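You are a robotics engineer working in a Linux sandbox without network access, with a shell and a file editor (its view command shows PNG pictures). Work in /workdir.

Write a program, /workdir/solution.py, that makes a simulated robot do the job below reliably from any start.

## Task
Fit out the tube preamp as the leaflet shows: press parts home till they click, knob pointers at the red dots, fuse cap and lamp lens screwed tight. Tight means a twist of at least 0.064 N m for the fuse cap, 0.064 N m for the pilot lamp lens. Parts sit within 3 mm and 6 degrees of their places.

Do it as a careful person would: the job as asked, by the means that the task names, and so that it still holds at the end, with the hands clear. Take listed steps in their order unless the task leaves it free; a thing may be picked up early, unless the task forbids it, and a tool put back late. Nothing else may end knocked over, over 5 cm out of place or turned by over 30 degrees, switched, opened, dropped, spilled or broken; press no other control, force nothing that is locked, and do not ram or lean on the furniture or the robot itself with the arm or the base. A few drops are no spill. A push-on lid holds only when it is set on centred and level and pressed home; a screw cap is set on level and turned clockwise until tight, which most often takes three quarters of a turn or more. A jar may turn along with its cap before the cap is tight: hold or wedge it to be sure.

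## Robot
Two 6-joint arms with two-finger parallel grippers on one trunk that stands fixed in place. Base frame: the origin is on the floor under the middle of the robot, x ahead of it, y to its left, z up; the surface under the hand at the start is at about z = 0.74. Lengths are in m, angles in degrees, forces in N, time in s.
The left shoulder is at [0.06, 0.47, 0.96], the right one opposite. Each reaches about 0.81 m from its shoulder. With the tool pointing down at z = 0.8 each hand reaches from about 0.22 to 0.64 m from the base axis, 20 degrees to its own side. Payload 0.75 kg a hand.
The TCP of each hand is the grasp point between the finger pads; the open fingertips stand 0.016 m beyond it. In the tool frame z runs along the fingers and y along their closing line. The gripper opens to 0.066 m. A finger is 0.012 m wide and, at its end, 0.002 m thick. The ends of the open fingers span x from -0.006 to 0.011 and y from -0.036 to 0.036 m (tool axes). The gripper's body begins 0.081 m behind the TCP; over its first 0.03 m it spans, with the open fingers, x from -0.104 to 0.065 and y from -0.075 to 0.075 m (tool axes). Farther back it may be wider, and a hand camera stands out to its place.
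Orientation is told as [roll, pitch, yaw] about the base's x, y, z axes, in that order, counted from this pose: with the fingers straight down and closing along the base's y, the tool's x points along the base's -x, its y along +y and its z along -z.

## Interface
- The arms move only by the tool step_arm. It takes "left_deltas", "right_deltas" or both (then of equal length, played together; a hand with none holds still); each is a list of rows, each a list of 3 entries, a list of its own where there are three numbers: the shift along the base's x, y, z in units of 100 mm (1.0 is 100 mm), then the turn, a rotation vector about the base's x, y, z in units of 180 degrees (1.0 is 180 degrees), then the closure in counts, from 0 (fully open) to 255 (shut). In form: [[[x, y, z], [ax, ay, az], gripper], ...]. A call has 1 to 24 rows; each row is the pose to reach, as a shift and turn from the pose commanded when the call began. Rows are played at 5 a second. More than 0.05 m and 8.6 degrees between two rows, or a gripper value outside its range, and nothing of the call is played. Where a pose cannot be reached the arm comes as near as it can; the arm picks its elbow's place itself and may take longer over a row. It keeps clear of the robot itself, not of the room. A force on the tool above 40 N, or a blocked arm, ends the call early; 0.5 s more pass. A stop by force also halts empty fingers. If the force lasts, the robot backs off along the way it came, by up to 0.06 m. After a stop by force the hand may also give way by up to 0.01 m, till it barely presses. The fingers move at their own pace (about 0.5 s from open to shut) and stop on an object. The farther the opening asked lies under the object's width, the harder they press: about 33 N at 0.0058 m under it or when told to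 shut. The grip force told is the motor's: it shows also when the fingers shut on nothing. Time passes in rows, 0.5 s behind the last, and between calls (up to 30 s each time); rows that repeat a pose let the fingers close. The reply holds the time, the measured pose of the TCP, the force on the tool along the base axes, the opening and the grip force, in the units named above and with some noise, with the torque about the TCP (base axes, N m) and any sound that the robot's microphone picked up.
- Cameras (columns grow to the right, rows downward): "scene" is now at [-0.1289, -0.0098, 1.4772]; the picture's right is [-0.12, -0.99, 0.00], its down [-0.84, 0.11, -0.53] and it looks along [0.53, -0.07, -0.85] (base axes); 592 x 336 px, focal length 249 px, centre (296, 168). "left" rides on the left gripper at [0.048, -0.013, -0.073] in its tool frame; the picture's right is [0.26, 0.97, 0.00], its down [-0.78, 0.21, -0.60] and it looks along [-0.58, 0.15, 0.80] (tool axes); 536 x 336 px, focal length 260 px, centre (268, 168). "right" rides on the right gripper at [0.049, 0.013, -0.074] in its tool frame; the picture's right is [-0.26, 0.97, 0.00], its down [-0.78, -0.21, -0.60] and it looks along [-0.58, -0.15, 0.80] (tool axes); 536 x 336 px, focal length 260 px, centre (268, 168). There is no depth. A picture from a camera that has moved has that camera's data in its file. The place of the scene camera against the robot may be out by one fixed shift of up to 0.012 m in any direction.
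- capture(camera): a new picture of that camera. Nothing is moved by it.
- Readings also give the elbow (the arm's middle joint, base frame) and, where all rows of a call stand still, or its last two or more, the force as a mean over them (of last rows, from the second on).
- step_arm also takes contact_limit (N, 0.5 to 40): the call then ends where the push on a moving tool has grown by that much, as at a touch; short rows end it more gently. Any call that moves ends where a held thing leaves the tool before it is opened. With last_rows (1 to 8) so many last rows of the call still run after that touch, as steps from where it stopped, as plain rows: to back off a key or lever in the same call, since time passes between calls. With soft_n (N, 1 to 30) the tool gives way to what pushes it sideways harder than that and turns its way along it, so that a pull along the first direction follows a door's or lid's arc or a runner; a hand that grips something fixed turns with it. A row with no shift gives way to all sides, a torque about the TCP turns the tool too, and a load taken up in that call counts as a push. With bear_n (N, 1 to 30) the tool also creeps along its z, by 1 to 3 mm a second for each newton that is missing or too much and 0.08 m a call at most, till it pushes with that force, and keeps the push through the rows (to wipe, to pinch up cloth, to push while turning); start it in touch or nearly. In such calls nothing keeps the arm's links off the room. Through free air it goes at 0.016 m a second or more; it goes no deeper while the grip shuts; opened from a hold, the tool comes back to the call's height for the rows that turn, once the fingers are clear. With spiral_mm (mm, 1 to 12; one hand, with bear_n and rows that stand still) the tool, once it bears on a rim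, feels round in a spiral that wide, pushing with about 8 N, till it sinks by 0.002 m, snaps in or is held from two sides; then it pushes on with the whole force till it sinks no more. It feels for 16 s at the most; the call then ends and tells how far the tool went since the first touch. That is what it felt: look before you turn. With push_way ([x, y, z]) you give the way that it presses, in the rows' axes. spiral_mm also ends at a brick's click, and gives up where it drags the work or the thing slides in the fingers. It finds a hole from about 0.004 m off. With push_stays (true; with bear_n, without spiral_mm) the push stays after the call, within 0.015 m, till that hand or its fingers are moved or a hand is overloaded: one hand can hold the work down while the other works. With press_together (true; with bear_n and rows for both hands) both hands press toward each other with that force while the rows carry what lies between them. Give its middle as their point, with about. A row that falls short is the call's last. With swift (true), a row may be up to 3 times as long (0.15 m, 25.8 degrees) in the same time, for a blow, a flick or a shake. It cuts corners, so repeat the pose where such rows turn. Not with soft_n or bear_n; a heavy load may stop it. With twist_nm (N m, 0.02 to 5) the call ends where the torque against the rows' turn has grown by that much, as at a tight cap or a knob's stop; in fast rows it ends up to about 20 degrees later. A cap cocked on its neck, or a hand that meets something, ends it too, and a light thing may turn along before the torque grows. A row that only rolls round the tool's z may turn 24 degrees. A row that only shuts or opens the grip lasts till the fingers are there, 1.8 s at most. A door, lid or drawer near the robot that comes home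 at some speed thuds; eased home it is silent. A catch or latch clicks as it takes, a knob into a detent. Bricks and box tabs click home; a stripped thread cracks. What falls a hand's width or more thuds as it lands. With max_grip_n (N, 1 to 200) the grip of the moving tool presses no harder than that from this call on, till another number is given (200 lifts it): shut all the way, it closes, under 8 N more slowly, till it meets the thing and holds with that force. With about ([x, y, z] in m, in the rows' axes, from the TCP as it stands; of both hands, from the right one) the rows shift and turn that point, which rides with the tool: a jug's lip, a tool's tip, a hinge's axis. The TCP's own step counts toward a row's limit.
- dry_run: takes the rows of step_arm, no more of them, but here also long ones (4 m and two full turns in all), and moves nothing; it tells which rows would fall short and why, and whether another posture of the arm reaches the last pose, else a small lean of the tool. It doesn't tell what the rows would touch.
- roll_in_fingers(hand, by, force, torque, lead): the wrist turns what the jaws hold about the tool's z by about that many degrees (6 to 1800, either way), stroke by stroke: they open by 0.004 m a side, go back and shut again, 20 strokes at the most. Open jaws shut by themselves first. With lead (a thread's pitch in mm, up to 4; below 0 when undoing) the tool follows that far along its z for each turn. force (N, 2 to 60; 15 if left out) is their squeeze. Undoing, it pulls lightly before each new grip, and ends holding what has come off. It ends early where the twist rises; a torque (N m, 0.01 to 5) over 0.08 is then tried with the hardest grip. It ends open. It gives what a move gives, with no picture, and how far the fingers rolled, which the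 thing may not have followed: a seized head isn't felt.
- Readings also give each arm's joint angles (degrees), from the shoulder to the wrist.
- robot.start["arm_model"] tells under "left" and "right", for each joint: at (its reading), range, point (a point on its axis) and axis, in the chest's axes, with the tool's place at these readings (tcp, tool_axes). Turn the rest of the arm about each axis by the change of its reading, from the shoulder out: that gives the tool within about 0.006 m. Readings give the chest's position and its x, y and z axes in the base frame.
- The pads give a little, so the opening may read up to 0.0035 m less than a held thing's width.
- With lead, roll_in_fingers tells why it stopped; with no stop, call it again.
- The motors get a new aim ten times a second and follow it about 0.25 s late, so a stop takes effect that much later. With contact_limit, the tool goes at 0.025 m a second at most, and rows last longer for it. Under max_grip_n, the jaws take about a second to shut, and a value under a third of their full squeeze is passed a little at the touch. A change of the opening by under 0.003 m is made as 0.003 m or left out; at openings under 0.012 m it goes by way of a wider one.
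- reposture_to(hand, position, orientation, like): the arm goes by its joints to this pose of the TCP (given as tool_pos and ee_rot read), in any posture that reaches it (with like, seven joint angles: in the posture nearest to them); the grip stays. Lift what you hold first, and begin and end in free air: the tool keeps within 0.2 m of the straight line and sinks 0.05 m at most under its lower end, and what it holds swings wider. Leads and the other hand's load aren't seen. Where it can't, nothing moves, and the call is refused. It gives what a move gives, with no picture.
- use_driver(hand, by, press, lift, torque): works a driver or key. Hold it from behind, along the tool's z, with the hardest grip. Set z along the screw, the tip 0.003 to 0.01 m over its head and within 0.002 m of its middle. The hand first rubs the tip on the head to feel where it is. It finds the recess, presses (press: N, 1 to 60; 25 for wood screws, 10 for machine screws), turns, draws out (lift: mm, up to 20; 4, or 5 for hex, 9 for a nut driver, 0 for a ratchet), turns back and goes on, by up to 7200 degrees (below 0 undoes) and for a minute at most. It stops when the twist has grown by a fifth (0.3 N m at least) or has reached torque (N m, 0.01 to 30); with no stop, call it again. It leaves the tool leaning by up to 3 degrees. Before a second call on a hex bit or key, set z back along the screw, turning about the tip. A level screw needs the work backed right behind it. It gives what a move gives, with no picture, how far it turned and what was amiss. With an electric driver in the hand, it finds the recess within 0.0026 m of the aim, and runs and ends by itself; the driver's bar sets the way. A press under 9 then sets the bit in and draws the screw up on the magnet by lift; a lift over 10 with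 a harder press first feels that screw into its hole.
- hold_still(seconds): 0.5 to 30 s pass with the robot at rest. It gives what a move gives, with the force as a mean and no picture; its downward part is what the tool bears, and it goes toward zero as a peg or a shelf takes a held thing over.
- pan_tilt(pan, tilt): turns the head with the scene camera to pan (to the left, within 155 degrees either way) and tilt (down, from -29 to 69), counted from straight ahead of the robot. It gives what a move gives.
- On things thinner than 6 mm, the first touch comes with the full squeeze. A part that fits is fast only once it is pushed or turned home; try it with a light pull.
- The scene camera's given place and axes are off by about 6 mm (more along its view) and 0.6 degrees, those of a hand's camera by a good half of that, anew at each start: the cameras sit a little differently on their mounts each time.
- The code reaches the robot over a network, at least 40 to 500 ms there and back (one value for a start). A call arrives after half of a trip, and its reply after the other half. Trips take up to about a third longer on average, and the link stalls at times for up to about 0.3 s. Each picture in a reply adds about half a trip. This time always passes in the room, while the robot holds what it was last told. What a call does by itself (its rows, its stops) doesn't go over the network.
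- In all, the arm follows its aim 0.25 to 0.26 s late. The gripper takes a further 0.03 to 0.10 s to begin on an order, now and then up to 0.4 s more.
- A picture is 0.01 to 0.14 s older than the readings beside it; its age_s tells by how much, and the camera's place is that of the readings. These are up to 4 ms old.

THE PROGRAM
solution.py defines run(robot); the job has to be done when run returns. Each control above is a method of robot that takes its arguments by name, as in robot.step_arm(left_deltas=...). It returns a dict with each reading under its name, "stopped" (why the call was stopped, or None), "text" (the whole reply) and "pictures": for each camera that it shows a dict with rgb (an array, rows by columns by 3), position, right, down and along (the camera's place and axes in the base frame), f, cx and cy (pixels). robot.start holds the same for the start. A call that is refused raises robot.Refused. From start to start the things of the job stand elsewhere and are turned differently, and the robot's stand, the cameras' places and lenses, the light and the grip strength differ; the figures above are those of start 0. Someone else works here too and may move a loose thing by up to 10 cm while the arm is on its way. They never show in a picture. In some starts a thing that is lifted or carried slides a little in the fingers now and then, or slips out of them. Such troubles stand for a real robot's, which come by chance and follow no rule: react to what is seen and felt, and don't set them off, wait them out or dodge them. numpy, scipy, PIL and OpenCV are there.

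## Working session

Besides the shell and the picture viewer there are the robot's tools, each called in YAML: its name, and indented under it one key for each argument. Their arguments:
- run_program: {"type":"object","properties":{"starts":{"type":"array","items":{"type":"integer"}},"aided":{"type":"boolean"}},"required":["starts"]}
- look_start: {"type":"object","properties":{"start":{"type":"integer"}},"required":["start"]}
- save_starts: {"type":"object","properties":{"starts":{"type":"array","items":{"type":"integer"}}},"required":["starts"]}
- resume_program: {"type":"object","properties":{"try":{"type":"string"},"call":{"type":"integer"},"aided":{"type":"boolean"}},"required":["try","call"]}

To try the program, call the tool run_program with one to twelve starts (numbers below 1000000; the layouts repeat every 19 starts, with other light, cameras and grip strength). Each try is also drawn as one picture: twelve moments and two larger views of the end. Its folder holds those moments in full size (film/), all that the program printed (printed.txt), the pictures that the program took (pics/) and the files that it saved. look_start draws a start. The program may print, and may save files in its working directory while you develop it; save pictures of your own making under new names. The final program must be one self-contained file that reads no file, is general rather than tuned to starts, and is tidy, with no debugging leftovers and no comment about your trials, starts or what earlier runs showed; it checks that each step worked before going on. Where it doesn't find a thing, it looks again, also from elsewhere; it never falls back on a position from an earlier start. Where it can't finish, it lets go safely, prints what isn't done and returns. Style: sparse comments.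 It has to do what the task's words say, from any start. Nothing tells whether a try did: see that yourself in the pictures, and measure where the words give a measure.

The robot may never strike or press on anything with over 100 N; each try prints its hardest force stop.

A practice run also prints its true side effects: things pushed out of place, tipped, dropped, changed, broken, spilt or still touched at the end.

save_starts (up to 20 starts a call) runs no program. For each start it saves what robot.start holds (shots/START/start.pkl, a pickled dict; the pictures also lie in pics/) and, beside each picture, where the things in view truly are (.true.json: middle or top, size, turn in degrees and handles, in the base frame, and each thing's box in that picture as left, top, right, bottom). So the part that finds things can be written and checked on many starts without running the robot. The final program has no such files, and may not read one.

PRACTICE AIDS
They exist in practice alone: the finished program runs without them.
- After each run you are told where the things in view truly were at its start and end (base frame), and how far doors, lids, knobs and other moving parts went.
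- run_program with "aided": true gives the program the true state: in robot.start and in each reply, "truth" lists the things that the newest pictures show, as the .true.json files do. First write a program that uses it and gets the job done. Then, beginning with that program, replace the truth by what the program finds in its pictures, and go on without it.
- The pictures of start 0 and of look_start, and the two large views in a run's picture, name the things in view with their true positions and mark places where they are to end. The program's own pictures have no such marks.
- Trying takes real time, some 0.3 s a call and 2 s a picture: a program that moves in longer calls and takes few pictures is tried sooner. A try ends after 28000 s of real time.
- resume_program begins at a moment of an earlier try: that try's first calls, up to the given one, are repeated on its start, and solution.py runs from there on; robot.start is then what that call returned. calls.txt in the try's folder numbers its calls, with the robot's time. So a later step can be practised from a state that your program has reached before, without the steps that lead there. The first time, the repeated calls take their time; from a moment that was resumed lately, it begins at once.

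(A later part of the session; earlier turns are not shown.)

```bash
cd /workdir; cat src/c_fit.py
```

```text
# ---------------------------------------------------------------- outlines of round things

class Shape:
    """The visible lines of a solid of revolution, in mm above its foot.

    Walls are (z0, r0, z1, r1); rims are (z, r, halves) with 'n' for the near half, 'f' for the far one.
    """
    SAMPLES = 4

    def __init__(self, walls, rims):
        self.walls, self.rims = walls, rims

    def lines(self, eye):
        """Points and tangents, in short runs, for each place of the camera in the solid's frame."""
        reach, bearing, height = norm(eye[:, :2])[:, None], np.arctan2(eye[:, 1:2], eye[:, :1]), eye[:, 2:]
        points, tangents = [], []

        def add(angle, r, z, *way):
            c, s = np.cos(angle), np.sin(angle)
            along, out, up = way
            points.append(np.stack(np.broadcast_arrays(r * c, r * s, z), -1))
            tangents.append(np.stack(np.broadcast_arrays(out * c - along * s, out * s + along * c, up + 0 * z), -1))

        def spread(runs):
            return (np.arange(runs * self.SAMPLES) + 0.5) / (runs * self.SAMPLES)

        for z0, r0, z1, r1 in np.reshape(self.walls, (-1, 4)) * MM:
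            slope, t = (r1 - r0) / (z1 - z0), spread(max(1, round(np.hypot(z1 - z0, r1 - r0) / (7 * MM))))
            half = np.arccos(np.clip((r0 + slope * (height - z0)) / reach, -1, 1))
            for side in (-1, 1):
                add(bearing + side * half, r0 + t * (r1 - r0), z0 + t * (z1 - z0), 0, slope, 1)
        for z, r, halves in self.rims:
            half, t = np.arccos(np.clip(r * MM / reach, 0, 0.5)), 2 * spread(4) - 1
            for letter, angles in (('n', 0.9 * half * t), ('f', np.pi + (np.pi - half) * t)):
                if letter in halves:
                    add(bearing + angles, r * MM, z * MM, 1, 0, 0)
        shape = (len(eye), -1, self.SAMPLES, 3)
        return np.concatenate(points, 1).reshape(shape), np.concatenate(tangents, 1).reshape(shape)

    def drawn(self, shot, poses):
        """Own points, pixels and unit normals of the lines for each of the poses."""
        R, p = poses[:, :3, :3], poses[:, :3, 3]
        own, tangents = self.lines(np.einsum('hji,hj->hi', R, shot.camera[:3, 3] - p))
        turned = R.transpose(0, 2, 1)[:, None]
        X = own @ turned + p[:, None, None]
        uv = shot.project(X)
        way = unit(shot.project(X + 0.1 * MM * tangents @ turned) - uv)
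        return own, uv, way[..., ::-1] * [1, -1]


def outline_scores(shot, shape, poses, blur):
    """How well the picture's edges run along the lines (summed over runs), and how many runs are in view."""
    image, scores, counts = shot.blurred(blur), [], []
    for first in range(0, len(poses), 500):
        _, uv, normal = shape.drawn(shot, poses[first:first + 500])

        def change(way):
            ahead, behind = (shot.sample(uv + s * blur * way, image, cv2.INTER_LINEAR) for s in (1, -1))
            return norm((ahead - behind).mean(2))

        across, along = change(normal), change(normal[..., ::-1] * [1, -1])
        seen = shot.shows(uv).all(2)
        scores.append((seen * (across - along) / (across + along + 12)).sum(1))
        counts.append(seen.sum(1))
    return np.concatenate(scores), np.concatenate(counts)


def nearest_edges(shot, uv, normal, reach):
    """For each run, the offset along its normal to the clearest edge nearby, and that edge's contrast."""
    steps = np.arange(-reach - 1, reach + 1.01, 0.25)
    profile = shot.sample(uv[:, :, None] + steps[:, None] * normal[:, :, None], shot.blurred(0.5)).mean(1)
    slope, steps = norm(profile[:, 4:] - profile[:, :-4]), steps[2:-2]
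    peak = (slope[:, 1:-1] >= slope[:, :-2]) & (slope[:, 1:-1] > slope[:, 2:])
    merit = peak * slope[:, 1:-1] / (slope[:, 1:-1] + 30) * np.exp(-(steps[1:-1] / reach) ** 2)
    best = merit.argmax(1) + 1
    a, b, c = (slope[np.arange(len(best)), best + k] for k in (-1, 0, 1))
    shift = np.clip(0.5 * (a - c) / np.minimum(a - 2 * b + c, -1e-6), -1, 1)
    return steps[best] + 0.25 * shift, b * (merit.max(1) > 0) * shot.shows(uv).all(1)


class Kind:
    """A kind of part. Sizes are given in mm; tints are (z, r, red, green, blue) on the side of the viewer."""

    def __init__(self, name, count, radius, height, grip, width, walls, rims, tints, pins=0):
        self.name, self.count, self.shape, self.tints = name, count, Shape(walls, rims), np.array(tints, float)
        self.radius, self.height, self.grip, self.width, self.pins = MM * np.array([radius, height, grip, width, pins])


TRANSFORMER = Kind('input transformer', 2, 18, 59, 31, 35, [(13, 17.6, 54, 17.6)],
                   [(59.2, 11.1, 'nf'), (8.4, 16.6, 'n')],
                   [(25, 17, 33, 47, 75), (45, 17, 37, 55, 88), (59, 5, 212, 205, 200), (58.5, 14.5, 72, 97, 147)], 7)
RECTIFIER = Kind('rectifier', 1, 16, 82, 42, 28.5,
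                 [(8, 15.5, 26, 15.5), (30, 14.6, 66, 14.6), (70, 14.1, 75, 13.1), (75, 12.4, 80, 8.1)],
                 [(7.9, 15.5, 'n'), (28, 16, 'n'), (70.3, 14.8, 'n')],
                 [(15, 14, 44, 23, 13), (22, 14, 44, 23, 13), (40, 12, 71, 66, 61), (55, 12, 47, 41, 37)], 7)
TUBE = Kind('small tube', 4, 10.5, 58, 27, 19.5,
            [(12, 10.3, 43, 10.3), (17, 7, 38, 7.5), (45, 10.6, 49, 9.1), (54, 1.7, 58, 1.2)],
            [(44.9, 10.3, 'n'), (50.1, 9.1, 'n'), (9.2, 10.4, 'n')],
            [(22, 7, 79, 69, 57), (32, 7, 62, 52, 42), (48, 8, 50, 46, 44)], 7)
SHIELD = Kind('tube shield', 4, 13, 63, 36, 24, [(14, 12.6, 60, 12.6)],
              [(63.1, 11.2, 'nf'), (63, 5.2, 'nf'), (60.6, 12.7, 'n'), (0, 13.2, 'n')],
              [(20, 12, 87, 88, 93), (45, 12, 90, 87, 89), (63, 8, 200, 195, 196), (63, 1, 25, 24, 25)])
FUSE = Kind('fuse', 1, 3.2, 32, 30, 5.3, [(11, 3.1, 32, 3.1)], [(31.9, 3, 'nf'), (25.7, 3, 'n')],
            [(17, 3, 157, 146, 137), (22, 3, 157, 146, 137), (5, 9, 25, 29, 34)])
CAP = Kind('fuse cap', 1, 10.5, 24, 15, 19.7, [(1, 10.3, 22, 10.3)], [(23.7, 9.9, 'nf'), (0.5, 10, 'n')],
           [(5, 10, 18, 21, 24), (16, 10, 21, 23, 25), (24, 5, 60, 58, 59), (24, 0, 60, 58, 59)])
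LENS = Kind('lamp lens', 1, 10.5, 21, 12, 19.2, [(12, 8.6, 16, 7.9), (16, 8.2, 20, 5.4)],
            [(0.3, 9.9, 'n'), (12, 9.1, 'n'), (17.4, 7.6, 'f')],
            [(5, 10, 49, 59, 68), (14, 8, 158, 90, 46), (18, 5, 200, 125, 58)])
GAIN = Kind('gain knob', 2, 16, 19, 15, 26.4, [(4, 14.3, 18, 13.5)], [(18.8, 13.5, 'nf'), (0.4, 15.7, 'n')],
            [(6, 14, 14, 16, 18), (13, 14, 14, 16, 18), (18.8, 9, 57, 55, 55)])
LEVEL = Kind('level knob', 2, 14, 19, 15, 24, [(4, 11.7, 18, 11.6)], [(19.1, 11.7, 'nf'), (0.1, 13.8, 'n')],
             [(6, 12, 98, 28, 27), (13, 12, 98, 28, 27), (19, 7, 214, 79, 74)])
KINDS = [TRANSFORMER, RECTIFIER, TUBE, SHIELD, FUSE, CAP, LENS, GAIN, LEVEL]


def tint_scores(shot, kind, poses):
    """How well the picture's colours agree with the kind's (summed over tints), and how many are in view."""
    axis, way = poses[:, None, :3, 2], shot.camera[:3, 3] - poses[:, None, :3, 3]
    out = unit(way - axis * (way * axis).sum(2, keepdims=True))
    uv = shot.project(poses[:, None, :3, 3] + MM * (kind.tints[:, :1] * axis + kind.tints[:, 1:2] * out))
    ratio = np.log((shot.sample(uv, shot.blurred(1.0), cv2.INTER_LINEAR) + 15) / (kind.tints[:, 2:] + 15))
    brighter = ratio.mean(2)
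    unlike = (brighter / 0.4) ** 2 + ((ratio - brighter[..., None]) ** 2).sum(2) / 0.13 ** 2
    seen = shot.shows(uv)
    return (seen / (1 + unlike)).sum(1), seen.sum(1)


def likeness(shots, kind, poses, blur=None):
    """From 0 to 1, how much each pose looks like the kind: by colour and, with a blur, by outline too."""
    total, seen = np.sum([tint_scores(shot, kind, poses) for shot in shots], 0)
    colour = total / (seen + 0.3 * len(kind.tints))
    if blur is None:
        return colour
    total, seen = np.sum([outline_scores(shot, kind.shape, poses, blur) for shot in shots], 0)
    return np.sqrt(colour * np.maximum(total, 0) / (seen + 5))


def shifted(T, shifts):
    poses = np.tile(T, (len(shifts), 1, 1))
    poses[:, :3, 3] += shifts
    return poses


def grid(half, step):
    """Level shifts within a square."""
    x, y = np.meshgrid(*[np.arange(-half, half + step / 2, step)] * 2)
    return np.c_[x.ravel(), y.ravel(), np.zeros(x.size)]


def fit_outline(shots, shape, place, doubt, reaches):
    """Fits v so that the shape at place(v) runs along the edges. Gives v and the share of lines that agree."""
    v, share = np.zeros(len(doubt)), 0.0
    for reach in reaches:
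        seen = []
        for shot in shots:
            own, uv, normal = (a[0] for a in shape.drawn(shot, place(v)[None]))
            offset, contrast = nearest_edges(shot, uv, normal, reach)
            pixel = norm(place(v)[:3, 3] - shot.camera[:3, 3]) / shot.focal
            shown = shot.shows(uv).all(1)
            seen.append((shot, own[shown], (uv + offset[:, None, None] * normal)[shown], normal[shown],
                         (contrast / (contrast + 15))[shown], np.hypot(0.35, 0.25 * MM / pixel)))

        def errors(v):
            return np.concatenate([((shot.project(apply(place(v), own)) - uv) * normal).sum(2).mean(1) / scatter
                                   for shot, own, uv, normal, _, scatter in seen])

        weight = np.concatenate([entry[4] for entry in seen])
        v, _ = adjust(lambda v: errors(v) * weight, doubt, v, rounds=3)
        share = ((np.abs(errors(v)) < 1.5) & (weight > 0.3)).sum() / (len(weight) + 3)
    return v, share


def search(shots, kind, poses, most):
    """The likeliest distinct places of a kind among the poses, as (likeness, pose)."""
    poses = poses[np.argsort(-likeness(shots, kind, poses))[:400 * most]]
    scores, found = likeness(shots, kind, poses, 2.0), []
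    while len(found) < most and scores.max() > 0:
        rough = poses[scores.argmax()]
        scores[norm(poses[:, :3, 3] - rough[:3, 3]) < kind.radius + 8 * MM] = 0
        nearby = shifted(rough, grid(4 * MM, MM))
        finer = likeness(shots, kind, nearby, 1.2)
        found.append((finer.max(), nearby[finer.argmax()]))
    return sorted(found, key=lambda entry: -entry[0])


def with_pointer(shot, kind, T):
    """The pose of a knob, turned about its axis so that x runs along the white pointer; None if none shows."""
    angles, offsets = np.radians(np.arange(0, 360, 2.0)), MM * np.arange(-4, 4.01, 0.25)
    radii = np.linspace(2.5 * MM, kind.radius - 5.5 * MM, 7)

    def strip(angle):
        spots = np.exp(1j * angle)[..., None, None] * (radii[:, None] + 1j * offsets)
        uv = shot.project(apply(T, np.stack([spots.real, spots.imag, 0 * spots.real + kind.height], -1)))
        white = np.log(shot.sample(uv, shot.blurred(0.5))[..., 1] + 20)
        return white[..., 8:-8] - np.maximum(white[..., :-16], white[..., 16:])

    ridges = np.sort(strip(angles), 1)[:, :5].mean(1)
    angle = angles[ridges.max(1).argmax()]
    if ridges.max() < 0.12:
        return None
    for _ in range(3):
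        ridge = strip(angle)
        weight = np.maximum(ridge - 0.4 * ridge.max(1, keepdims=True), 0) + 1e-6
        middles = weight @ offsets[8:-8] / weight.sum(1)
        angle = angle + np.polyfit(radii, middles, 1, w=np.sqrt(weight.sum(1)))[0]
    return T @ pose(rot(UP * angle))
```

```bash
cd /workdir; cat src/d_arm.py src/e_cell.py
```

```text
# ---------------------------------------------------------------- arms

OPEN = 0.066
PLAY = np.radians([0.12, 0.8, 0.38, 0.14, 0.22, 0.15])     # half the friction band of each joint
SAG = np.radians([0, -1.17, -0.48, 0, -0.08, 0])           # the middle of that band
SAG_RANGE = np.radians([0.15, 0.35, 0.45, 0.35, 0.35, 0.35])
STIFFNESS = np.array([135.0, 230.0, 230.0, 30.0, 80.0, 16.0])
# Three cross-sections of a finger from its pad's middle line, a little on the large side.
FINGER = MM * np.array([[(6.5, 0, 17.5), (6.5, 3, 17.5), (-6.5, 3, 17.5), (-6.5, 0, 17.5)],
                        [(14, 0, -20), (15, 19, -20), (-15, 19, -20), (-14, 0, -20)],
                        [(21, 0, -42), (28, 42, -42), (-26, 35, -50), (-22, 0, -50)]])
FINGER_EDGES = MM * np.array([((-3, 0, 16.5), (3, 0, 16.5)), ((-20.4, 3.9, -30), (-5.55, 0, 14)),
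                              ((5.5, 2.15, 14), (10.85, 11.1, -10))])
# Gripper body, camera and motor as boxes in the tool frame.
BODY = MM * np.array([((-32, -78, -110), (32, 78, -58)), ((32, -35, -95), (70, 35, -60)),
                      ((-104, -25, -145), (-32, 25, -95))])
PAD = MM * np.array([0, 0, 8])


def hand_points(opening):
    """Points on the outside of the hand, in the tool frame."""
    loops = np.concatenate([np.linspace(a, b, 6) for a, b in zip(FINGER, FINGER[1:])])
    finger = np.concatenate([loops + t * (np.roll(loops, 1, 1) - loops) for t in (0, 0.33, 0.67)]).reshape(-1, 3)
    points = [(finger + [0, opening / 2, 0]) * [1, side, 1] for side in (-1, 1)]
    for low, high in BODY:
        box = np.stack(np.meshgrid(*[np.linspace(a, b, int((b - a) / 0.014) + 2) for a, b in zip(low, high)]), -1)
        points += [face.reshape(-1, 3) for face in (box[0], box[-1], box[:, 0], box[:, -1], box[:, :, -1])]
    return np.concatenate(points)


class Arm:
    """One arm. Poses are in the chassis frame, and the joints' friction is led by the command."""

    def __init__(self, robot, side, chassis):
        self.robot, self.side, self.chassis = robot, side, chassis
        self.sign = 1 if side == 'left' else -1
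        self.chain = Chain(robot.start, side)
        self.offsets, self.drag = np.zeros(6), np.zeros(6)
        self.trim = SAG
        self.opening, self.fixes, self.heard, self.astray = OPEN, [], '', False
        self.note(robot.start)
        self.aim = self.q
        self.given_mount = inv(self.chain.forward(self.q)) @ camera_pose(robot.start['pictures'][side])
        self.mount, self.jaw = self.given_mount, np.eye(4)

    def note(self, reply):
        def reading(name):
            return np.array(reply[f'{self.side}_{name}'])

        axes = Rotation.from_euler('xyz', reading('ee_rot'), degrees=True).as_matrix() @ TOOL_DOWN
        joints = np.radians(reading('joint angles'))[Chain.JOINTS]
        finer = self.chain.inverse(pose(axes, reading('tool_pos')), joints, limited=False)
        self.q = joints if finer is None else finer
        self.width, self.force = float(reading('width')), reading('contact_force')
        self.torque, self.stopped = reading('torque'), reply.get('stopped')
        self.heard += str(reply.get('heard', ''))

    def at(self, q):
        return inv(self.chassis) @ self.chain.forward(q + self.offsets) @ self.jaw

    @property
    def tool(self):
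        return self.at(self.q)

    def heading(self, point):
        """Direction from the shoulder to a point, in degrees."""
        way = point[:2] - apply(inv(self.chassis), self.chain.points[0])[:2]
        return np.arctan2(way[1], way[0]) / DEG

    def distance(self, point):
        return norm(apply(self.chassis, point) - self.chain.points[0])

    def solve(self, goal, near=None):
        if near is None:
            heading = self.heading(goal[:3, 3])
            twist = rotvec(leaning(heading, 0).T @ goal[:3, :3])[2] / DEG
            near = np.radians([-self.sign * heading, 20, 80, 0, 60, -self.sign * twist])
        q = self.chain.inverse(self.chassis @ goal @ inv(self.jaw), near + self.offsets)
        return None if q is None else q - self.offsets

    def reaches(self, goal, spare=8):
        q = self.solve(goal)
        return q is not None and q[2] > self.chain.limits[2, 0] + spare * DEG

    def send(self, aims, **options):
        grip = round(255 * (1 - self.opening / OPEN))
        for first in range(0, len(aims), 24):
            origin, batch = self.chain.forward(self.aim), aims[first:first + 24]
            rows = [[((T - origin)[:3, 3] * 10).tolist(), (rotvec(T @ inv(origin)) / np.pi).tolist(), grip]
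                    for T in map(self.chain.forward, batch)]
            self.note(self.robot.step_arm(**{self.side + '_deltas': rows}, **options))
            self.aim = self.q if self.stopped else batch[-1]
            self.astray |= bool(self.stopped) or 'bear_n' in options
            if self.stopped:
                return False
        return True

    def bridge(self, aims):
        """The aims, with as many between them as the limits on a row ask for."""
        rows = [self.aim]
        for aim in aims:
            A, B = self.chain.forward(rows[-1]), self.chain.forward(aim)
            parts = max(norm((B - A)[:3, 3]) / 0.045, norm(rotvec(B @ inv(A))) / (7.8 * DEG))
            rows += list(np.linspace(rows[-1], aim, int(parts) + 2)[1:])
        return rows[1:]

    def follow(self, path, free=True, steady=False, **options):
        """Goes through the joint readings of the path. A steady shoulder is not led back."""
        aims, q, turned_at = [], self.q, self.q
        for target in path:
            drag = np.where(np.abs(target - q) > 0.02 * DEG, np.sign(target - q), self.drag)
            drag[1] = 1 if steady else drag[1]
            turned_at, self.drag, q = np.where(drag == self.drag, turned_at, q), drag, target
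            aims.append(target + self.trim + PLAY * self.drag)
        done = self.send(self.bridge(aims), **options)
        if done and free:
            short = q - self.q
            telling = ((self.q - turned_at) * self.drag > 0.1 * DEG) | (short * self.drag > 0)
            self.trim = SAG + np.clip(self.trim - SAG + 0.6 * short * telling, -SAG_RANGE, SAG_RANGE)
        return done

    def must_solve(self, goal, near=None):
        q = self.solve(goal, near)
        if q is None:
            raise Mishap(f'a place is out of reach for the {self.side} arm')
        return q

    def straight(self, q, goal, stride):
        """Path along a line that slows down at its end."""
        start, path = self.at(q), []
        length = max(norm((goal - start)[:3, 3]), 0.12 * norm(rotvec(goal @ inv(start))))
        steps = list(np.linspace(0, 1, int(length / stride) + 2)[1:-1])
        if min(length, stride) > 5 * MM:
            steps.append(1 - 0.25 / (len(steps) + 1))
        for t in steps:
            between = self.solve(blend(start, goal, t), q)
            if between is not None:
                q = between
                path.append(q)
        return path + [self.must_solve(goal, q)]

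    def curve(self, q, goal):
        """Quick path by the joints that slows down at its end."""
        target = self.must_solve(goal)
        rows = max(norm((goal - self.at(q))[:3, 3]) / 0.035, np.abs(target - q).max() / (7 * DEG))
        path = list(np.linspace(q, target, int(rows) + 2))
        return path[1:-1] + [target + (path[-2] - target) * t for t in (0.4, 0.1, 0.0)]

    def line(self, goal, stride=15 * MM, free=True, **options):
        return self.follow(self.straight(self.q, goal, stride), free, **options)

    def swing(self, goal):
        return self.follow(self.curve(self.q, goal))

    def lifted(self, T, height):
        """The pose raised to a height, and drawn toward the shoulder as far as the reach asks for."""
        T = raised(T, max(0.0, height - T[2, 3]))
        for _ in range(30):
            if self.reaches(T, 1):
                break
            T = pose(None, -4 * MM * leaning(self.heading(T[:3, 3]), 90)[:, 2]) @ T
        return T

    def rise(self, by):
        """Straight up into free air, where the commanded pose is made known again if a push has changed it."""
        goal = self.lifted(self.tool, self.tool[2, 3] + by)
        for _ in range(4):
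            self.line(goal, 7 * MM, free=not self.astray)
            if not self.astray:
                return
            self.aim = self.q + self.trim + PLAY * self.drag
            if self.tool[2, 3] > goal[2, 3] - 8 * MM:
                break
        self.reset(self.lifted(goal, max(goal[2, 3], self.tool[2, 3]) + 5 * MM))

    def descend(self, goal, tolerance=0.7 * MM):
        """Comes down onto a pose in ever shorter steps, each of which makes up for the last."""
        for height in MM * np.array([12, 7, 4, 2, 0.7, 0, -0.3, -0.6, -0.9]):
            error = (self.tool - goal)[:3, 3]
            if error[2] < 1.2 * MM and norm(error[:2]) < tolerance:
                break
            if error[2] > height + MM or height < MM:
                self.line(raised(goal, height), 8 * MM, steady=True)

    def reset(self, goal):
        """Joint move of the robot's own, which also makes the commanded pose known."""
        target = self.must_solve(goal)
        self.drag, self.astray = np.sign(target - self.q), False
        self.aim = target + self.trim + PLAY * self.drag
        T = self.chain.forward(self.aim)
        angles = Rotation.from_matrix(T[:3, :3] @ TOOL_DOWN).as_euler('xyz', degrees=True)
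        self.note(self.robot.reposture_to(hand=self.side, position=T[:3, 3].tolist(), orientation=angles.tolist(),
                                          like=np.degrees(np.insert(self.aim, 2, 0)).tolist()))

    def jaws(self, opening, rows=2, **options):
        self.opening = opening
        self.send([self.aim] * rows, **options)

    def let_go(self, opening):
        """Takes the push off and opens the fingers."""
        self.opening, self.drag = min(opening, OPEN), np.zeros(6)
        self.send(self.bridge([self.q + self.trim] * 3), max_grip_n=200)

    def bear(self, force):
        """Feels for the hole under the held part and pushes it in."""
        self.send([self.aim] * 2, bear_n=force, push_way=[0, 0, -1], spiral_mm=4)

    def push(self, force, point):
        """Presses straight down at a point, by as much as the soft joints yield to that force."""
        T, J = self.chain.forward(self.q + self.offsets, True)
        lever = apply(self.chassis, point) - T[:3, 3]
        lean = J.T @ np.r_[-force * UP, np.cross(lever, -force * UP)] / STIFFNESS
        aim = self.q + self.trim + lean + PLAY * np.sign(lean) * [0, 1, 1, 0, 1, 0]
        return self.send(self.bridge(list(np.linspace(self.aim, aim, 4)[1:]) + [aim]))

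    def look(self):
        reply = self.robot.capture(camera=self.side)
        self.heard += str(reply.get('heard', ''))
        REC['truth'] = reply.get('truth'); reply.get('heard') and say('   >> capture heard', reply['heard'])  #dev
        shot = Shot(reply['pictures'][self.side], self.tool @ self.mount)
        for side in (-1, 1) if self.width > 15 * MM else ():
            corners = (FINGER.reshape(-1, 3) + [0, self.width / 2, 0]) * [1, side, 1]
            outline = cv2.convexHull(np.int32(shot.project(corners, self.mount)))
            cv2.fillConvexPoly(shot.free, outline, 0.0)
        return shot

    def find_fingers(self, shots):
        """Moves the tool frame to the middle of the fingertips, as the camera shows them."""
        shot = shots[0]
        shot.rgb, shot.blurs, shot.camera = np.max([s.rgb for s in shots], 0), {}, self.mount
        shot.free = np.ones_like(shot.free)
        t = (np.arange(16).reshape(4, 4, 1) + 0.5) / 16
        runs = [((a + t * (b - a) + [0, OPEN / 2, 0]) * [1, side, 1], (0 * t + b - a) * [side, 1, side])
                for side in (-1, 1) for a, b in FINGER_EDGES]
        points, tangents = map(np.concatenate, zip(*runs))

        def drawn(shift):
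            uv = shot.project(points + shift)
            return uv, unit(shot.project(points + shift + 0.01 * tangents) - uv)[..., ::-1] * [1, -1]

        usual = np.array([2.6 * MM, 0, 0])
        shifts = usual + MM * np.mgrid[-6:6.1:1.5, -6:6.1:1.5, -9:9.1:1.5].reshape(3, -1).T
        uv, normal = drawn(shifts[:, None, None])
        light = np.log(shot.blurred(1.5).max(2) + 20)
        contrast = (shot.sample(uv + 3 * normal, light) - shot.sample(uv - 3 * normal, light)).mean(2)
        shift = shifts[np.abs(np.tanh(contrast).mean(1)).argmax()]
        for reach in (5, 3, 2):
            uv, normal = drawn(shift)
            offset, _ = nearest_edges(shot, uv, normal, reach)
            shift = usual + adjust(lambda v: (((drawn(usual + v)[0] - uv) * normal).sum(2).mean(1) - offset) / 0.5,
                                   [3 * MM] * 3, shift - usual)[0]
        self.jaw = pose(None, shift)
        self.mount, self.given_mount = inv(self.jaw) @ self.mount, inv(self.jaw) @ self.given_mount

    def keep_fix(self, camera, information):
        """Stores where the marks show the camera to be at the present joint readings."""
        scatter = np.linalg.inv(information) + np.diag(np.repeat([0.3 * MM, 0.1 * DEG], 3) ** 2)
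        self.fixes.append((self.q, camera, np.linalg.cholesky(np.linalg.inv(scatter)).T))


def calibrate(arms, rough):
    """Fits the joint offsets, the camera mounts and the chassis pose to all camera fixes."""
    prior = np.r_[[0.015, 0.015, 0.004, 0.05], ([0.06] * 6 + [0.004] * 3 + [0.008] * 3) * len(arms)]

    def adopt(v):
        chassis = pose(rot(UP * v[3]) @ rough[:3, :3], rough[:3, 3] + v[:3])
        for arm, own in zip(arms, v[4:].reshape(-1, 12)):
            arm.chassis, arm.offsets, arm.mount = chassis, own[:6], arm.given_mount @ screw(own[6:])

    def misfit(v):
        adopt(v)
        return np.concatenate([weight @ unscrew(inv(camera) @ arm.at(q) @ arm.mount)
                               for arm in arms for q, camera, weight in arm.fixes])

    v, _ = adjust(misfit, prior, soft=1000, rounds=3)
    v, _ = adjust(misfit, prior, v, soft=4)
    return np.sqrt(np.mean(misfit(v) ** 2))


# ---------------------------------------------------------------- the work place

TOP_HEIGHT = 0.802
# Views of the printed marks: fingertip place in mm, then heading, tilt and roll in degrees.
SURVEY = {
    'left': [((-40, 150, 120), 30, 40, -135), ((-60, 80, 130), -30, 40, -90), ((-140, 180, 100), -15, 0, -90),
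             ((-80, 190, 80), 15, 0, -45), ((10, 0, 110), 0, 25, 135), ((-130, 15, 110), 15, 35, 0)],
    'right': [((-100, -60, 130), -30, 40, 90), ((10, -110, 160), 30, 40, 45), ((-70, -120, 100), 30, 5, 45),
              ((-130, -130, 110), 30, 40, -90), ((-80, 30, 80), -30, 40, 0), ((-140, -90, 90), -15, 0, 0)]}


class Cell:
    """Both arms, and where the chassis stands between them."""

    def __init__(self, robot):
        self.robot = robot
        self.rough = self.sight_chassis()
        self.arms = self.left, self.right = [Arm(robot, side, self.rough) for side in ('left', 'right')]

    def sight_chassis(self):
        score, chassis = find_chassis(self.robot.start['pictures']['scene'], TOP_HEIGHT)
        for pan in (0, 25, -25):
            if score < 0.45:
                self.robot.pan_tilt(pan=pan, tilt=50)
                score, chassis = find_chassis(self.robot.capture(camera='scene')['pictures']['scene'], TOP_HEIGHT)
        if score < 0.35:
            raise Trouble('the chassis was not found')
        return chassis

    def other(self, arm):
        return self.right if arm is self.left else self.left

    def rest_pose(self, arm):
        point = apply(inv(arm.chassis), [0.38, 0.29 * arm.sign, 0.98])
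        return pose(leaning(arm.heading(point), 15), point)

    def survey(self):
        """Calibrates each arm against the marks printed on the chassis."""
        for arm in self.arms:
            arm.reset(self.rest_pose(arm))
        shots = {arm: [] for arm in self.arms}
        for arm in self.arms:
            for attempt, (point, turn, tilt, roll) in enumerate(SURVEY[arm.side] * 2):
                if attempt >= 6 and len(arm.fixes) >= 5:
                    break
                point = MM * np.array(point) + UP * 0.02 * (attempt >= 6)
                view = pose(leaning(arm.heading(point) + turn, tilt, roll), point)
                if not arm.reaches(view, 2):
                    continue
                arm.swing(view)
                shots[arm].append(arm.look())
                count, camera, information = find_marks(shots[arm][-1])
                if count >= 10:
                    arm.keep_fix(camera, information)
                    misfit = calibrate(self.arms, self.rough)
            if len(arm.fixes) < 3 or misfit > 3:
                raise Trouble(f'the {arm.side} camera could not make out the chassis')
            arm.swing(self.rest_pose(arm))
        for arm in self.arms:
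            arm.find_fingers(shots[arm])
```

```bash
cd /workdir; cat src/f_plan.py src/g_job.py
```

```text
# ---------------------------------------------------------------- what stands where

class Seat:
    """A place on the chassis, in mm. The part's foot first touches at entry, and is led down to led."""

    def __init__(self, name, kind, x, y, z, entry, radius=0, led=None):
        self.name, self.kind, self.entry, self.radius = name, kind, entry * MM, radius * MM
        self.pose, self.led = pose(None, MM * np.array([x, y, z])), MM * (led or z)

    def at(self, height):
        return raised(self.pose, height - self.pose[2, 3])


class Part:
    """A part with the pose of its foot; x is along a knob's pointer or a plug's key."""

    def __init__(self, kind, T):
        self.kind, self.pose, self.seated = kind, T, False


VALVES = [('V4', -22), ('V3', 28), ('V2', 78), ('V1', 128)]
SEATS = ([Seat('RECTIFIER', RECTIFIER, 62, -22, 1, 8, 15), Seat('INPUT 2', TRANSFORMER, 62, 50, 1, 8, 15),
          Seat('INPUT 1', TRANSFORMER, 62, 115, 1, 8, 15)]
         + [Seat(name, TUBE, 2, y, 1, 8, 12) for name, y in VALVES]
         + [Seat(name, SHIELD, 2, y, 0.5, 59, led=26) for name, y in VALVES]
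         + [Seat('FUSE', FUSE, -58, -131, 0, 20, 10, led=6), Seat('POWER', LENS, -58, -83, 4, 14, 8),
            Seat('FUSE', CAP, -58, -131, 15, 32)]
         + [Seat(name, kind, -62, y, 3, 12, 4) for name, kind, y in
            zip(('GAIN 1', 'LEVEL 1', 'GAIN 2', 'LEVEL 2'), (GAIN, LEVEL, GAIN, LEVEL), SHAFTS)])
KNOBS, SCREWED = (GAIN, LEVEL), (CAP, LENS)
KEYED = KNOBS + (TRANSFORMER, RECTIFIER)
# Heights that a foot can stand at: table, mat, the rack's holes, the rack, the top plate.
LEVELS = TABLE, MAT, HOLES, RACK, PLATE = MM * np.array([-62, -50, -43, -36, 0])
# The chassis, a little low so that fingertips may come near its top, and its mains transformer.
BLOCKS = MM * np.array([((-97, -162, -60), (97, 162, -4)), ((19, -151, 0), (101, -69, 63))])
TILTS = np.arange(0, 41, 4)
GAP, STROKE = 15 * MM, 90


def yaw_of(T):
    return np.arctan2(T[1, 0], T[0, 0]) / DEG


def grasp_pose(kind, T, heading, tilt):
    """Tool pose that has the pads on the axis of a standing part."""
    return pose(leaning(heading, tilt), T[:3, 3] + UP * kind.grip) @ pose(None, -PAD)


def part_points(kind):
    angle, z = np.meshgrid(np.radians(np.arange(0, 360, 30)), np.linspace(0, kind.height, 5))
    return np.c_[kind.radius * np.cos(angle.ravel()), kind.radius * np.sin(angle.ravel()), z.ravel()]


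def clearance(points, parts):
    """Least distance of each set of points from the chassis and the parts."""
    gaps = [np.maximum(low - points, points - high).max(-1).min(-1) for low, high in BLOCKS]
    posts = [(seat.at(0), seat.radius, seat.entry) for seat in SEATS if seat.radius]
    low, high = points.reshape(-1, 3).min(0), points.reshape(-1, 3).max(0)
    for T, radius, height in posts + [(part.pose, part.kind.radius, part.kind.height) for part in parts]:
        if np.maximum(low - T[:3, 3], T[:3, 3] - high).max() < height + 0.04:
            own = (points - T[:3, 3]) @ T[:3, :3]
            gaps.append(np.maximum(np.hypot(own[..., 0], own[..., 1]) - radius,
                                   np.abs(own[..., 2] - height / 2) - height / 2).min(-1))
    return np.min(gaps, 0)


def merits(poses, opening, parts):
    """Room round the hand at each tool pose, in mm up to what is ample; far below zero where there is none."""
    hand = hand_points(opening)
    room = clearance(np.array([apply(T, hand) for T in poses]), parts) / MM
    return np.where(room > 1.5, np.minimum(room, 10), -1000)


def grips(arm, kind, T, parts, headings, turning=0):
    """Merit of each tilt and heading for a grip on a part that stands at T and may have to be turned there."""
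    turns = np.arange(0, turning + 1, 30)
    room = np.array([merits([grasp_pose(kind, T, heading - turn, tilt) for heading in headings for turn in turns],
                            kind.width + GAP, parts) for tilt in TILTS])
    aside = np.abs(headings - turning / 2 - arm.heading(T[:3, 3]))
    return room.reshape(len(TILTS), len(headings), -1).min(2) - 0.04 * aside - 1000 * (aside > 85) - 0.08 * TILTS[:, None]


def plan_move(arm, part, goal, others, keyed, turning=0, steepest=40):
    """Tool poses for taking a standing part and for putting it at the goal, or None."""
    kind, natural = part.kind, arm.heading(part.pose[:3, 3])
    takes = 10 * round(natural / 10) + np.arange(-80, 81, 10)
    if keyed:
        puts = takes + yaw_of(goal @ inv(part.pose))
    else:
        puts = arm.heading(goal[:3, 3]) + turning / 2 + np.arange(-80, 81, 10)
    merit = grips(arm, kind, part.pose, others, takes)[:, :, None] + grips(arm, kind, goal, others, puts, turning)[:, None]
    merit -= 1000 * (keyed * (1 - np.eye(len(takes))) + (TILTS > steepest)[:, None, None])

    @cache
    def reached(putting, heading, tilt):
        poses = [grasp_pose(kind, goal if putting else part.pose, heading - turn, tilt) for turn in {0, putting * turning}]
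        return all(arm.reaches(T, 10) and arm.reaches(raised(T, 0.07), 3) for T in poses)

    for index in np.argsort(-merit, axis=None)[:(merit > -100).sum()]:
        t, i, j = np.unravel_index(index, merit.shape)
        if reached(True, puts[j], TILTS[t]) and reached(False, takes[i], TILTS[t]):
            return grasp_pose(kind, part.pose, takes[i], TILTS[t]), grasp_pose(kind, goal, puts[j], TILTS[t])
    return None


# ---------------------------------------------------------------- the job

# Views of the parts beside the chassis: the point looked at and its distance in mm, then rise and turn in degrees.
STOCK_VIEWS = [((0, 270, -30), 280, 57, 0), ((10, 245, -30), 270, 54, 40), ((10, 255, -30), 270, 54, -40),
               ((120, 265, -20), 240, 48, 0)]
RELAYS = MM * np.array([(-185, y) for y in (-50, -100, 0, -150, 50)])


class Job(Cell):
    """Fits the parts one by one, and looks at the outcome of each step."""

    def __init__(self, robot):
        super().__init__(robot)
        self.parts, self.done, self.arm = [], [], self.left
        self.load = self.held = None
        self.bias = np.eye(4)

    def others(self, part):
        return [other for other in self.parts if other is not part]

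    # ------------------------------------------------------------ moving

    def use(self, arm):
        if arm is not self.arm:
            self.travel(self.rest_pose(self.arm))
            self.arm = arm

    def travel(self, goal):
        """Up, across and down to a tool pose, just high enough to clear everything."""
        arm = self.arm
        if arm.astray:
            arm.rise(0.02)
        points = hand_points(max(arm.opening, arm.width))
        if self.load:
            points = np.r_[points, apply(self.held, part_points(self.load.kind))]
        for height in np.arange(min(arm.tool[2, 3], goal[2, 3], 0.2), 0.21, 8 * MM):
            up = arm.straight(arm.q, arm.lifted(arm.tool, height), 20 * MM)
            across = arm.curve(up[-1], arm.lifted(goal, height))
            swept = np.array([apply(arm.at(q), points) for q in np.linspace(up[-1], across[-1], 3 * len(across))])
            if min(clearance(swept, self.others(self.load)).min(), swept[..., 2].min() - RACK) > 13 * MM:
                break
        down = arm.straight(across[-1], goal, 15 * MM) if height > goal[2, 3] else []
        if not arm.follow(up + across + down):
            raise Mishap('the arm met something on its way')

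    def place_hand(self, goal):
        """Comes down onto a tool pose, with the error that the last picture showed taken off."""
        self.arm.descend(inv(self.bias) @ goal)

    # ------------------------------------------------------------ looking

    def look(self):
        """A picture whose camera pose is corrected by the marks that it shows."""
        shot = self.arm.look()
        count, camera, _ = match_marks(shot, shot.camera, (1.0 * MM, 0.3 * DEG))
        self.bias = camera @ inv(shot.camera) if count >= 4 else np.eye(4)
        shot.camera = self.bias @ shot.camera
        return shot

    @property
    def tool(self):
        return self.bias @ self.arm.tool

    def view(self, target, distance, rise, turn):
        arm = self.arm
        heading = arm.heading(target) + turn
        R = leaning(heading, 57 - rise)
        goal = pose(R, target - distance * leaning(heading, 90 - rise)[:, 2] - R @ arm.mount[:3, 3])
        arm.opening = OPEN
        self.travel(arm.lifted(goal, 0))
        return self.look()

    def stand(self, shots, kind, T):
        """Refined pose of a standing part, on the level that suits it, and the share of its lines that agree."""
        reaches = (8, 5, 3, 2) if norm((shots[0].camera - T)[:3, 3]) < 0.13 else (4, 2.5, 1.5)
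        shift, _ = fit_outline(shots, kind.shape, lambda v: pose(None, v) @ T, [4 * MM] * 3, reaches)
        T = pose(None, shift) @ T
        T[2, 3] = LEVELS[np.abs(LEVELS - T[2, 3]).argmin()]
        shift, share = fit_outline(shots, kind.shape, lambda v: pose(None, (*v, 0)) @ T, [3 * MM] * 2, reaches[1:])
        T = pose(None, (*shift, 0)) @ T
        for shot in shots if kind in KNOBS else ():
            turned = with_pointer(shot, kind, T)
            T = T if turned is None else turned
        return T, share

    def take_stock(self, arm):
        """Finds the loose parts on this arm's side of the chassis."""
        self.use(arm)
        shots = [self.view(MM * np.array(target) * [1, arm.sign, 1], distance * MM, rise, turn)
                 for target, distance, rise, turn in STOCK_VIEWS]
        self.parts = [part for part in self.parts if part.seated or part.pose[1, 3] * arm.sign < 0.16]
        poses = np.concatenate([shifted(pose(None, (0.04, 0.315 * arm.sign, z)), grid(0.15, 3 * MM)) for z in (MAT, HOLES)])

        def missing(kind):
            return kind.count - sum(part.kind is kind for part in self.parts)

        found = [(score, kind, T) for kind in KINDS if missing(kind)
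                 for score, T in search(shots, kind, poses, missing(kind) + 2)]
        for score, kind, T in sorted(found, key=lambda entry: -entry[0]):
            if score > 0.39 and missing(kind) and clearance(apply(T, [UP * 0.01]), self.parts) > kind.radius:
                self.parts.append(Part(kind, self.stand(shots, kind, T)[0]))

    def locate(self, part):
        """Looks at a part from near by. Gives how far it is from where it was thought to be."""
        shots, before = [self.look()], part.pose
        found = search(shots, part.kind, shifted(before, grid(21 * MM, 1.5 * MM)), 1)
        score, T = found[0] if found else (0, before)
        T, share = self.stand(shots, part.kind, T)
        say('locate %.2f %.2f' % (score, share), (T - before)[:3, 3] / MM, 'yaw %.0f' % yaw_of(T), truth_of(self, part.kind, T))  #dev
        if score < 0.25 or share < 0.3:
            self.parts.remove(part)
            raise Mishap(f'a {part.kind.name} is no longer where it was')
        part.pose = T
        return norm((T - before)[:3, 3])

    def see_load(self):
        """Finds how the held part lies in the fingers now, and gives its pose."""
        shot, part = self.look(), self.load
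        self.check_load()
        pad, held = self.tool @ pose(None, PAD), pose(None, -PAD) @ self.held
        slides = np.mgrid[-6:6.1:1.5, 0:1, -6:15.1:1.5, 0:1, -18:18.1:3, 0:1].reshape(6, -1).T * np.repeat([MM, DEG], 3)
        scores = likeness([shot], part.kind, np.array([pad @ screw(v) @ held for v in slides]), 2.0)
        slide = slides[(scores - 0.006 * norm(slides / np.repeat([MM, 3 * DEG], 3))).argmax()]
        held = screw(slide) @ held
        v, share = fit_outline([shot], part.kind.shape, lambda v: pad @ screw(np.r_[v, 0]) @ held,
                               [2 * MM, 0.6 * MM, 2 * MM, 0.7 * DEG, 2 * DEG], (6, 4, 3, 2))
        T = pad @ screw(np.r_[v, 0]) @ held
        if part.kind in KNOBS:
            turned = with_pointer(shot, part.kind, T)
            T = T if turned is None else turned
        say('load %.2f %.2f' % (scores.max(), share), 'moved', unscrew(inv(self.tool) @ T @ inv(self.held)) / np.repeat([MM, DEG], 3), 'bias', (self.tool - self.arm.tool)[:3, 3] / MM, truth_of(self, part.kind, T))  #dev
        self.held, part.pose = inv(self.tool) @ T, T
        return T

    def check_load(self):
        part = self.load
        if self.arm.width < 0.5 * part.kind.width:
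            self.parts.remove(part)
            self.load = None
            raise Mishap(f'a {part.kind.name} has left the fingers')

    # ------------------------------------------------------------ taking and putting

    def take(self, part, grasp):
        """Grips a standing part and lifts it. False if it stands too far from where the grasp was planned."""
        arm, kind = self.arm, part.kind
        grasp = pose(None, -part.pose[:3, 3]) @ grasp
        arm.opening = kind.width + GAP
        tag('pre')  #dev
        self.travel(raised(pose(None, part.pose[:3, 3]) @ grasp, 0.045))
        if self.locate(part) > 6 * MM:
            return False
        tag('at')  #dev
        for _ in range(3):
            self.place_hand(pose(None, part.pose[:3, 3]) @ grasp)
            moved = self.locate(part)
            error = (self.tool - pose(None, part.pose[:3, 3]) @ grasp)[:3, 3]
            say('grasp error', error / MM)  #dev
            if moved < 6 * MM and norm(error[:2]) < 2 * MM and abs(error[2]) < 3.5 * MM:
                break
            arm.rise(0.02)
        else:
            return False
        arm.jaws(0, 3, max_grip_n=12 if kind is FUSE else 200)
        self.load, self.held = part, inv(self.tool) @ part.pose
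        axis = self.held[:3, 2]
        self.held[:3, :3] = turn_between(axis, unit(axis * [1, 0, 1])) @ self.held[:3, :3]
        self.held[1, 3] = 0
        say('width %.1f' % (arm.width / MM))  #dev
        self.check_load()
        tag('lift')  #dev
        arm.line(raised(arm.tool, 0.02), 4 * MM)
        self.check_load()
        return True

    def hold_at(self, goal, put):
        """Carries the load to a pose in free air; a part without a key is turned as suits the planned tool pose."""
        arm, kind = self.arm, self.load.kind

        def tool_goal():
            turn = 0 if kind in KEYED and goal[2, 3] > PLATE else yaw_of(put @ self.held @ inv(goal)) * DEG
            return goal @ pose(rot(UP * turn)) @ inv(self.held)

        tag('high')  #dev
        self.travel(raised(tool_goal(), 0.02))
        self.check_load()
        self.see_load()
        tag('hover')  #dev
        for attempt in range(4):
            if attempt:
                arm.rise(0.014)
            self.place_hand(tool_goal())
            T = self.see_load()
            error = unscrew(inv(tool_goal() @ self.held) @ T)
            say('hover error', error / np.repeat([MM, DEG], 3))  #dev
            if norm(error[:2]) < (1.2 + 0.4 * attempt) * MM and norm(error[3:]) < (2 + 0.5 * attempt) * DEG:
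                return
        raise Mishap(f'the {kind.name} could not be held over its place')

    def release(self):
        self.arm.let_go(self.load.kind.width + GAP)
        self.load = None

    def set_down(self, goal, put):
        part = self.load
        self.hold_at(raised(goal, 5 * MM), put)
        tag('set')  #dev
        self.arm.line(raised(self.arm.tool, goal[2, 3] - part.pose[2, 3] - 3 * MM), 3 * MM, free=False, steady=True)
        part.pose = pose(rot(UP * yaw_of(part.pose) * DEG), np.r_[part.pose[:2, 3], goal[2, 3]])
        self.release()
        self.arm.rise(part.kind.height - part.kind.grip + 0.015)

    def relay(self, part, seat):
        """Puts a part on the table in front of the chassis, where both arms reach it."""
        others = self.others(part)
        spots = [spot for spot in RELAYS if clearance(np.array([[*spot, TABLE + 0.01]]), others) > 0.04]
        for turn in sorted(range(-160, 181, 20), key=abs) if part.kind in KEYED else (0,):
            for spot in spots[:2]:
                for arm in sorted(self.arms, key=lambda arm: -arm.sign * part.pose[1, 3]):
                    goal = pose(rot(UP * turn * DEG), (*spot, TABLE))
                    move = plan_move(arm, part, goal, others, part.kind in KEYED)
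                    if move:
                        self.use(arm)
                        say('relay', describe(move))  #dev
                        if self.take(part, move[0]):
                            self.set_down(goal, move[1])
                        return
        raise Trouble(f'a {part.kind.name} stands where no hand can take it')

    # ------------------------------------------------------------ fitting

    def latched(self):
        return self.arm.heard.count('snap') > self.arm.heard.count('pop')

    def enter(self, seat, put):
        """Brings the load into its seat far enough to be let go of."""
        arm, kind = self.arm, seat.kind
        depth = {SHIELD: seat.led, FUSE: seat.led, CAP: 24 * MM}.get(kind)
        for _ in range(4):
            self.hold_at(seat.at(seat.entry + 4 * MM), put)
            tag('down')  #dev
            if depth:
                arm.line(raised(arm.tool, depth - self.load.pose[2, 3]), 4 * MM, free=False, steady=True)
            if not depth or kind is CAP or (self.tool @ self.held)[2, 3] > depth + 6 * MM:
                arm.bear(5 if depth or kind in SCREWED else 18)
            self.check_load()
            foot = self.see_load()[:3, 3]
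            say('entered', (foot - seat.pose[:3, 3]) / MM, 'F', arm.force)  #dev
            if self.latched() or (foot[2] < (seat.entry + seat.pose[2, 3]) / 2 + MM and norm((foot - seat.pose[:3, 3])[:2]) < 3 * MM):
                return
            arm.rise(seat.entry + 0.02 - foot[2])
        raise Mishap(f'the {kind.name} does not go in at {seat.name}')

    def press_home(self, seat):
        """Presses on the top of a part with the fingertips until it clicks."""
        arm, kind = self.arm, seat.kind
        top = seat.pose[:3, 3] + UP * (kind.height - 6.5 * MM * (kind is TUBE))
        headings = arm.heading(top) + np.arange(-60, 61, 15)
        poses = [pose(leaning(heading, tilt), top) @ pose(None, (-5 * MM * (tilt > 0), 0, -16.5 * MM))
                 for tilt in TILTS for heading in headings]
        merit = merits(poses, 12 * MM, [part for part in self.parts if norm((part.pose - seat.pose)[:2, 3]) > 0.01])
        merit -= (0.2 * TILTS[:, None] + 0.04 * np.abs(headings - arm.heading(top))).ravel()
        goal = next(poses[k] for k in np.argsort(-merit) if arm.reaches(poses[k], 10))
        tag('press')  #dev
        arm.jaws(12 * MM)
        self.travel(raised(goal, 0.025))
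        self.look()
        self.place_hand(raised(goal, 8 * MM))
        arm.line(inv(self.bias) @ goal, 3 * MM, free=False, steady=True)
        for force in (8, 16, 23, 29, 34):
            pushed = arm.push(force, top)
            say('push', force, (self.tool - goal)[:3, 3] / MM, arm.force)  #dev
            if self.latched() or not pushed:
                break
        arm.let_go(12 * MM)
        arm.rise(0.02)

    def screw_tight(self, seat):
        """Turns the load clockwise, stroke by stroke, until it twice resists with more than the twist asked for."""
        arm, part = self.arm, self.load
        axis, stops = inv(self.bias) @ seat.pose, 0
        tilt = np.arccos(-self.tool[2, 2]) / DEG
        heading = yaw_of(self.tool[:3, :3] @ TOOL_DOWN)
        tag('screw')  #dev
        for _ in range(28):
            if arm.astray:
                arm.aim = arm.q + arm.trim + PLAY * [0, 1, 0, 0, 0, 0]
                arm.send([arm.aim])
            start, q, path = arm.tool, arm.q, []
            for angle in np.linspace(0, STROKE, 16)[1:]:
                q = arm.must_solve(raised(axis @ pose(rot(-UP * angle * DEG)) @ inv(axis) @ start, -4 * MM), q)
                path.append(q)
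            stopped = not arm.follow(path, False, twist_nm=0.12)
            say('stroke %.0f' % yaw_of(arm.tool @ inv(start)), 'wound %.2f' % ((arm.aim - arm.q)[5] / DEG), arm.torque * 100, arm.force, 'w %.1f' % (arm.width / MM), (self.tool @ self.held - seat.pose)[:3, 3] / MM)  #dev
            stops = stops + 1 if stopped else 0
            self.release()
            if stops == 2:
                return
            arm.rise(0.014)
            grasp = grasp_pose(part.kind, part.pose, heading, tilt)
            arm.line(raised(grasp, 0.014))
            self.place_hand(grasp)
            part.pose = self.inspect(part, seat)
            arm.jaws(0, 3)
            self.load, self.held = part, inv(self.tool) @ part.pose
            self.check_load()
        raise Trouble(f'the {part.kind.name} does not come tight')

    def inspect(self, part, seat):
        """Pose of a part that has been let go of in its seat."""
        shot, kind = self.look(), part.kind
        nearby = shifted(seat.pose, UP * MM * np.arange(-6, 9.0)[:, None])
        scores = likeness([shot], kind, nearby, 1.5)
        T = nearby[scores.argmax()]
        v, share = fit_outline([shot], kind.shape, lambda v: T @ screw(np.r_[v, 0]), [0.7 * MM, 0.7 * MM, 3 * MM, DEG, DEG], (4, 3, 2))
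        T = T @ screw(np.r_[v, 0])
        if kind in KNOBS:
            turned = with_pointer(shot, kind, T)
            T = T if turned is None else turned
        say('inspect %.2f %.2f' % (scores.max(), share), unscrew(inv(seat.pose) @ T) / np.repeat([MM, DEG], 3), truth_of(self, kind, T))  #dev
        return T

    def install(self, part, seat, move):
        arm, kind = self.arm, seat.kind
        if not self.take(part, move[0]):
            return False
        arm.heard = ''
        self.enter(seat, move[1])
        if kind in SCREWED:
            part.pose = seat.pose
            self.screw_tight(seat)
        else:
            self.release()
        part.pose = seat.pose
        arm.rise(kind.height - kind.grip + 0.02)
        tag('after')  #dev
        self.inspect(part, seat)
        if kind not in SCREWED + (FUSE,) and not self.latched():
            self.press_home(seat)
        part.seated = True
        return True

    def fit(self, seat):
        """Gets a part of the right kind into the seat, by way of the table if no arm reaches both."""
        kind = seat.kind
        for _ in range(8):
            step(seat)  #dev
            try:
                loose = [part for part in self.parts if part.kind is kind and not part.seated]
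                if not loose:
                    for arm in (self.arm, self.other(self.arm)):
                        self.take_stock(arm)
                    continue
                part = min(loose, key=lambda part: min(arm.distance(part.pose[:3, 3]) for arm in self.arms))
                for arm in sorted(self.arms, key=lambda arm: -arm.sign * seat.pose[1, 3]):
                    move = plan_move(arm, part, seat.at(seat.led), self.others(part), kind in KEYED, STROKE * (kind in SCREWED), 40 if kind is RECTIFIER else 28)
                    if move:
                        self.use(arm)
                        say('move', describe(move))  #dev
                        if self.install(part, seat, move):
                            return
                        break
                else:
                    self.relay(part, seat)
            except Mishap as why:
                print(f'{seat.name}: {why}')
                if self.load:
                    self.release()
                self.arm.rise(0.03)
                self.take_stock(self.arm)
        raise Trouble(f'no {kind.name} could be fitted at {seat.name}')


def run(robot):
    job = Job(robot)
    job.survey()
    for seat in SEATS:
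        try:  #dev
            job.fit(seat)
        except Trouble as why: print('GAVE UP', why); job.parts = [p for p in job.parts if p.seated or p.kind is not seat.kind] + [p for p in job.parts if not p.seated and p.kind is seat.kind][1:]  #dev
    job.travel(job.rest_pose(job.arm))
    final_truth(job)  #dev
```

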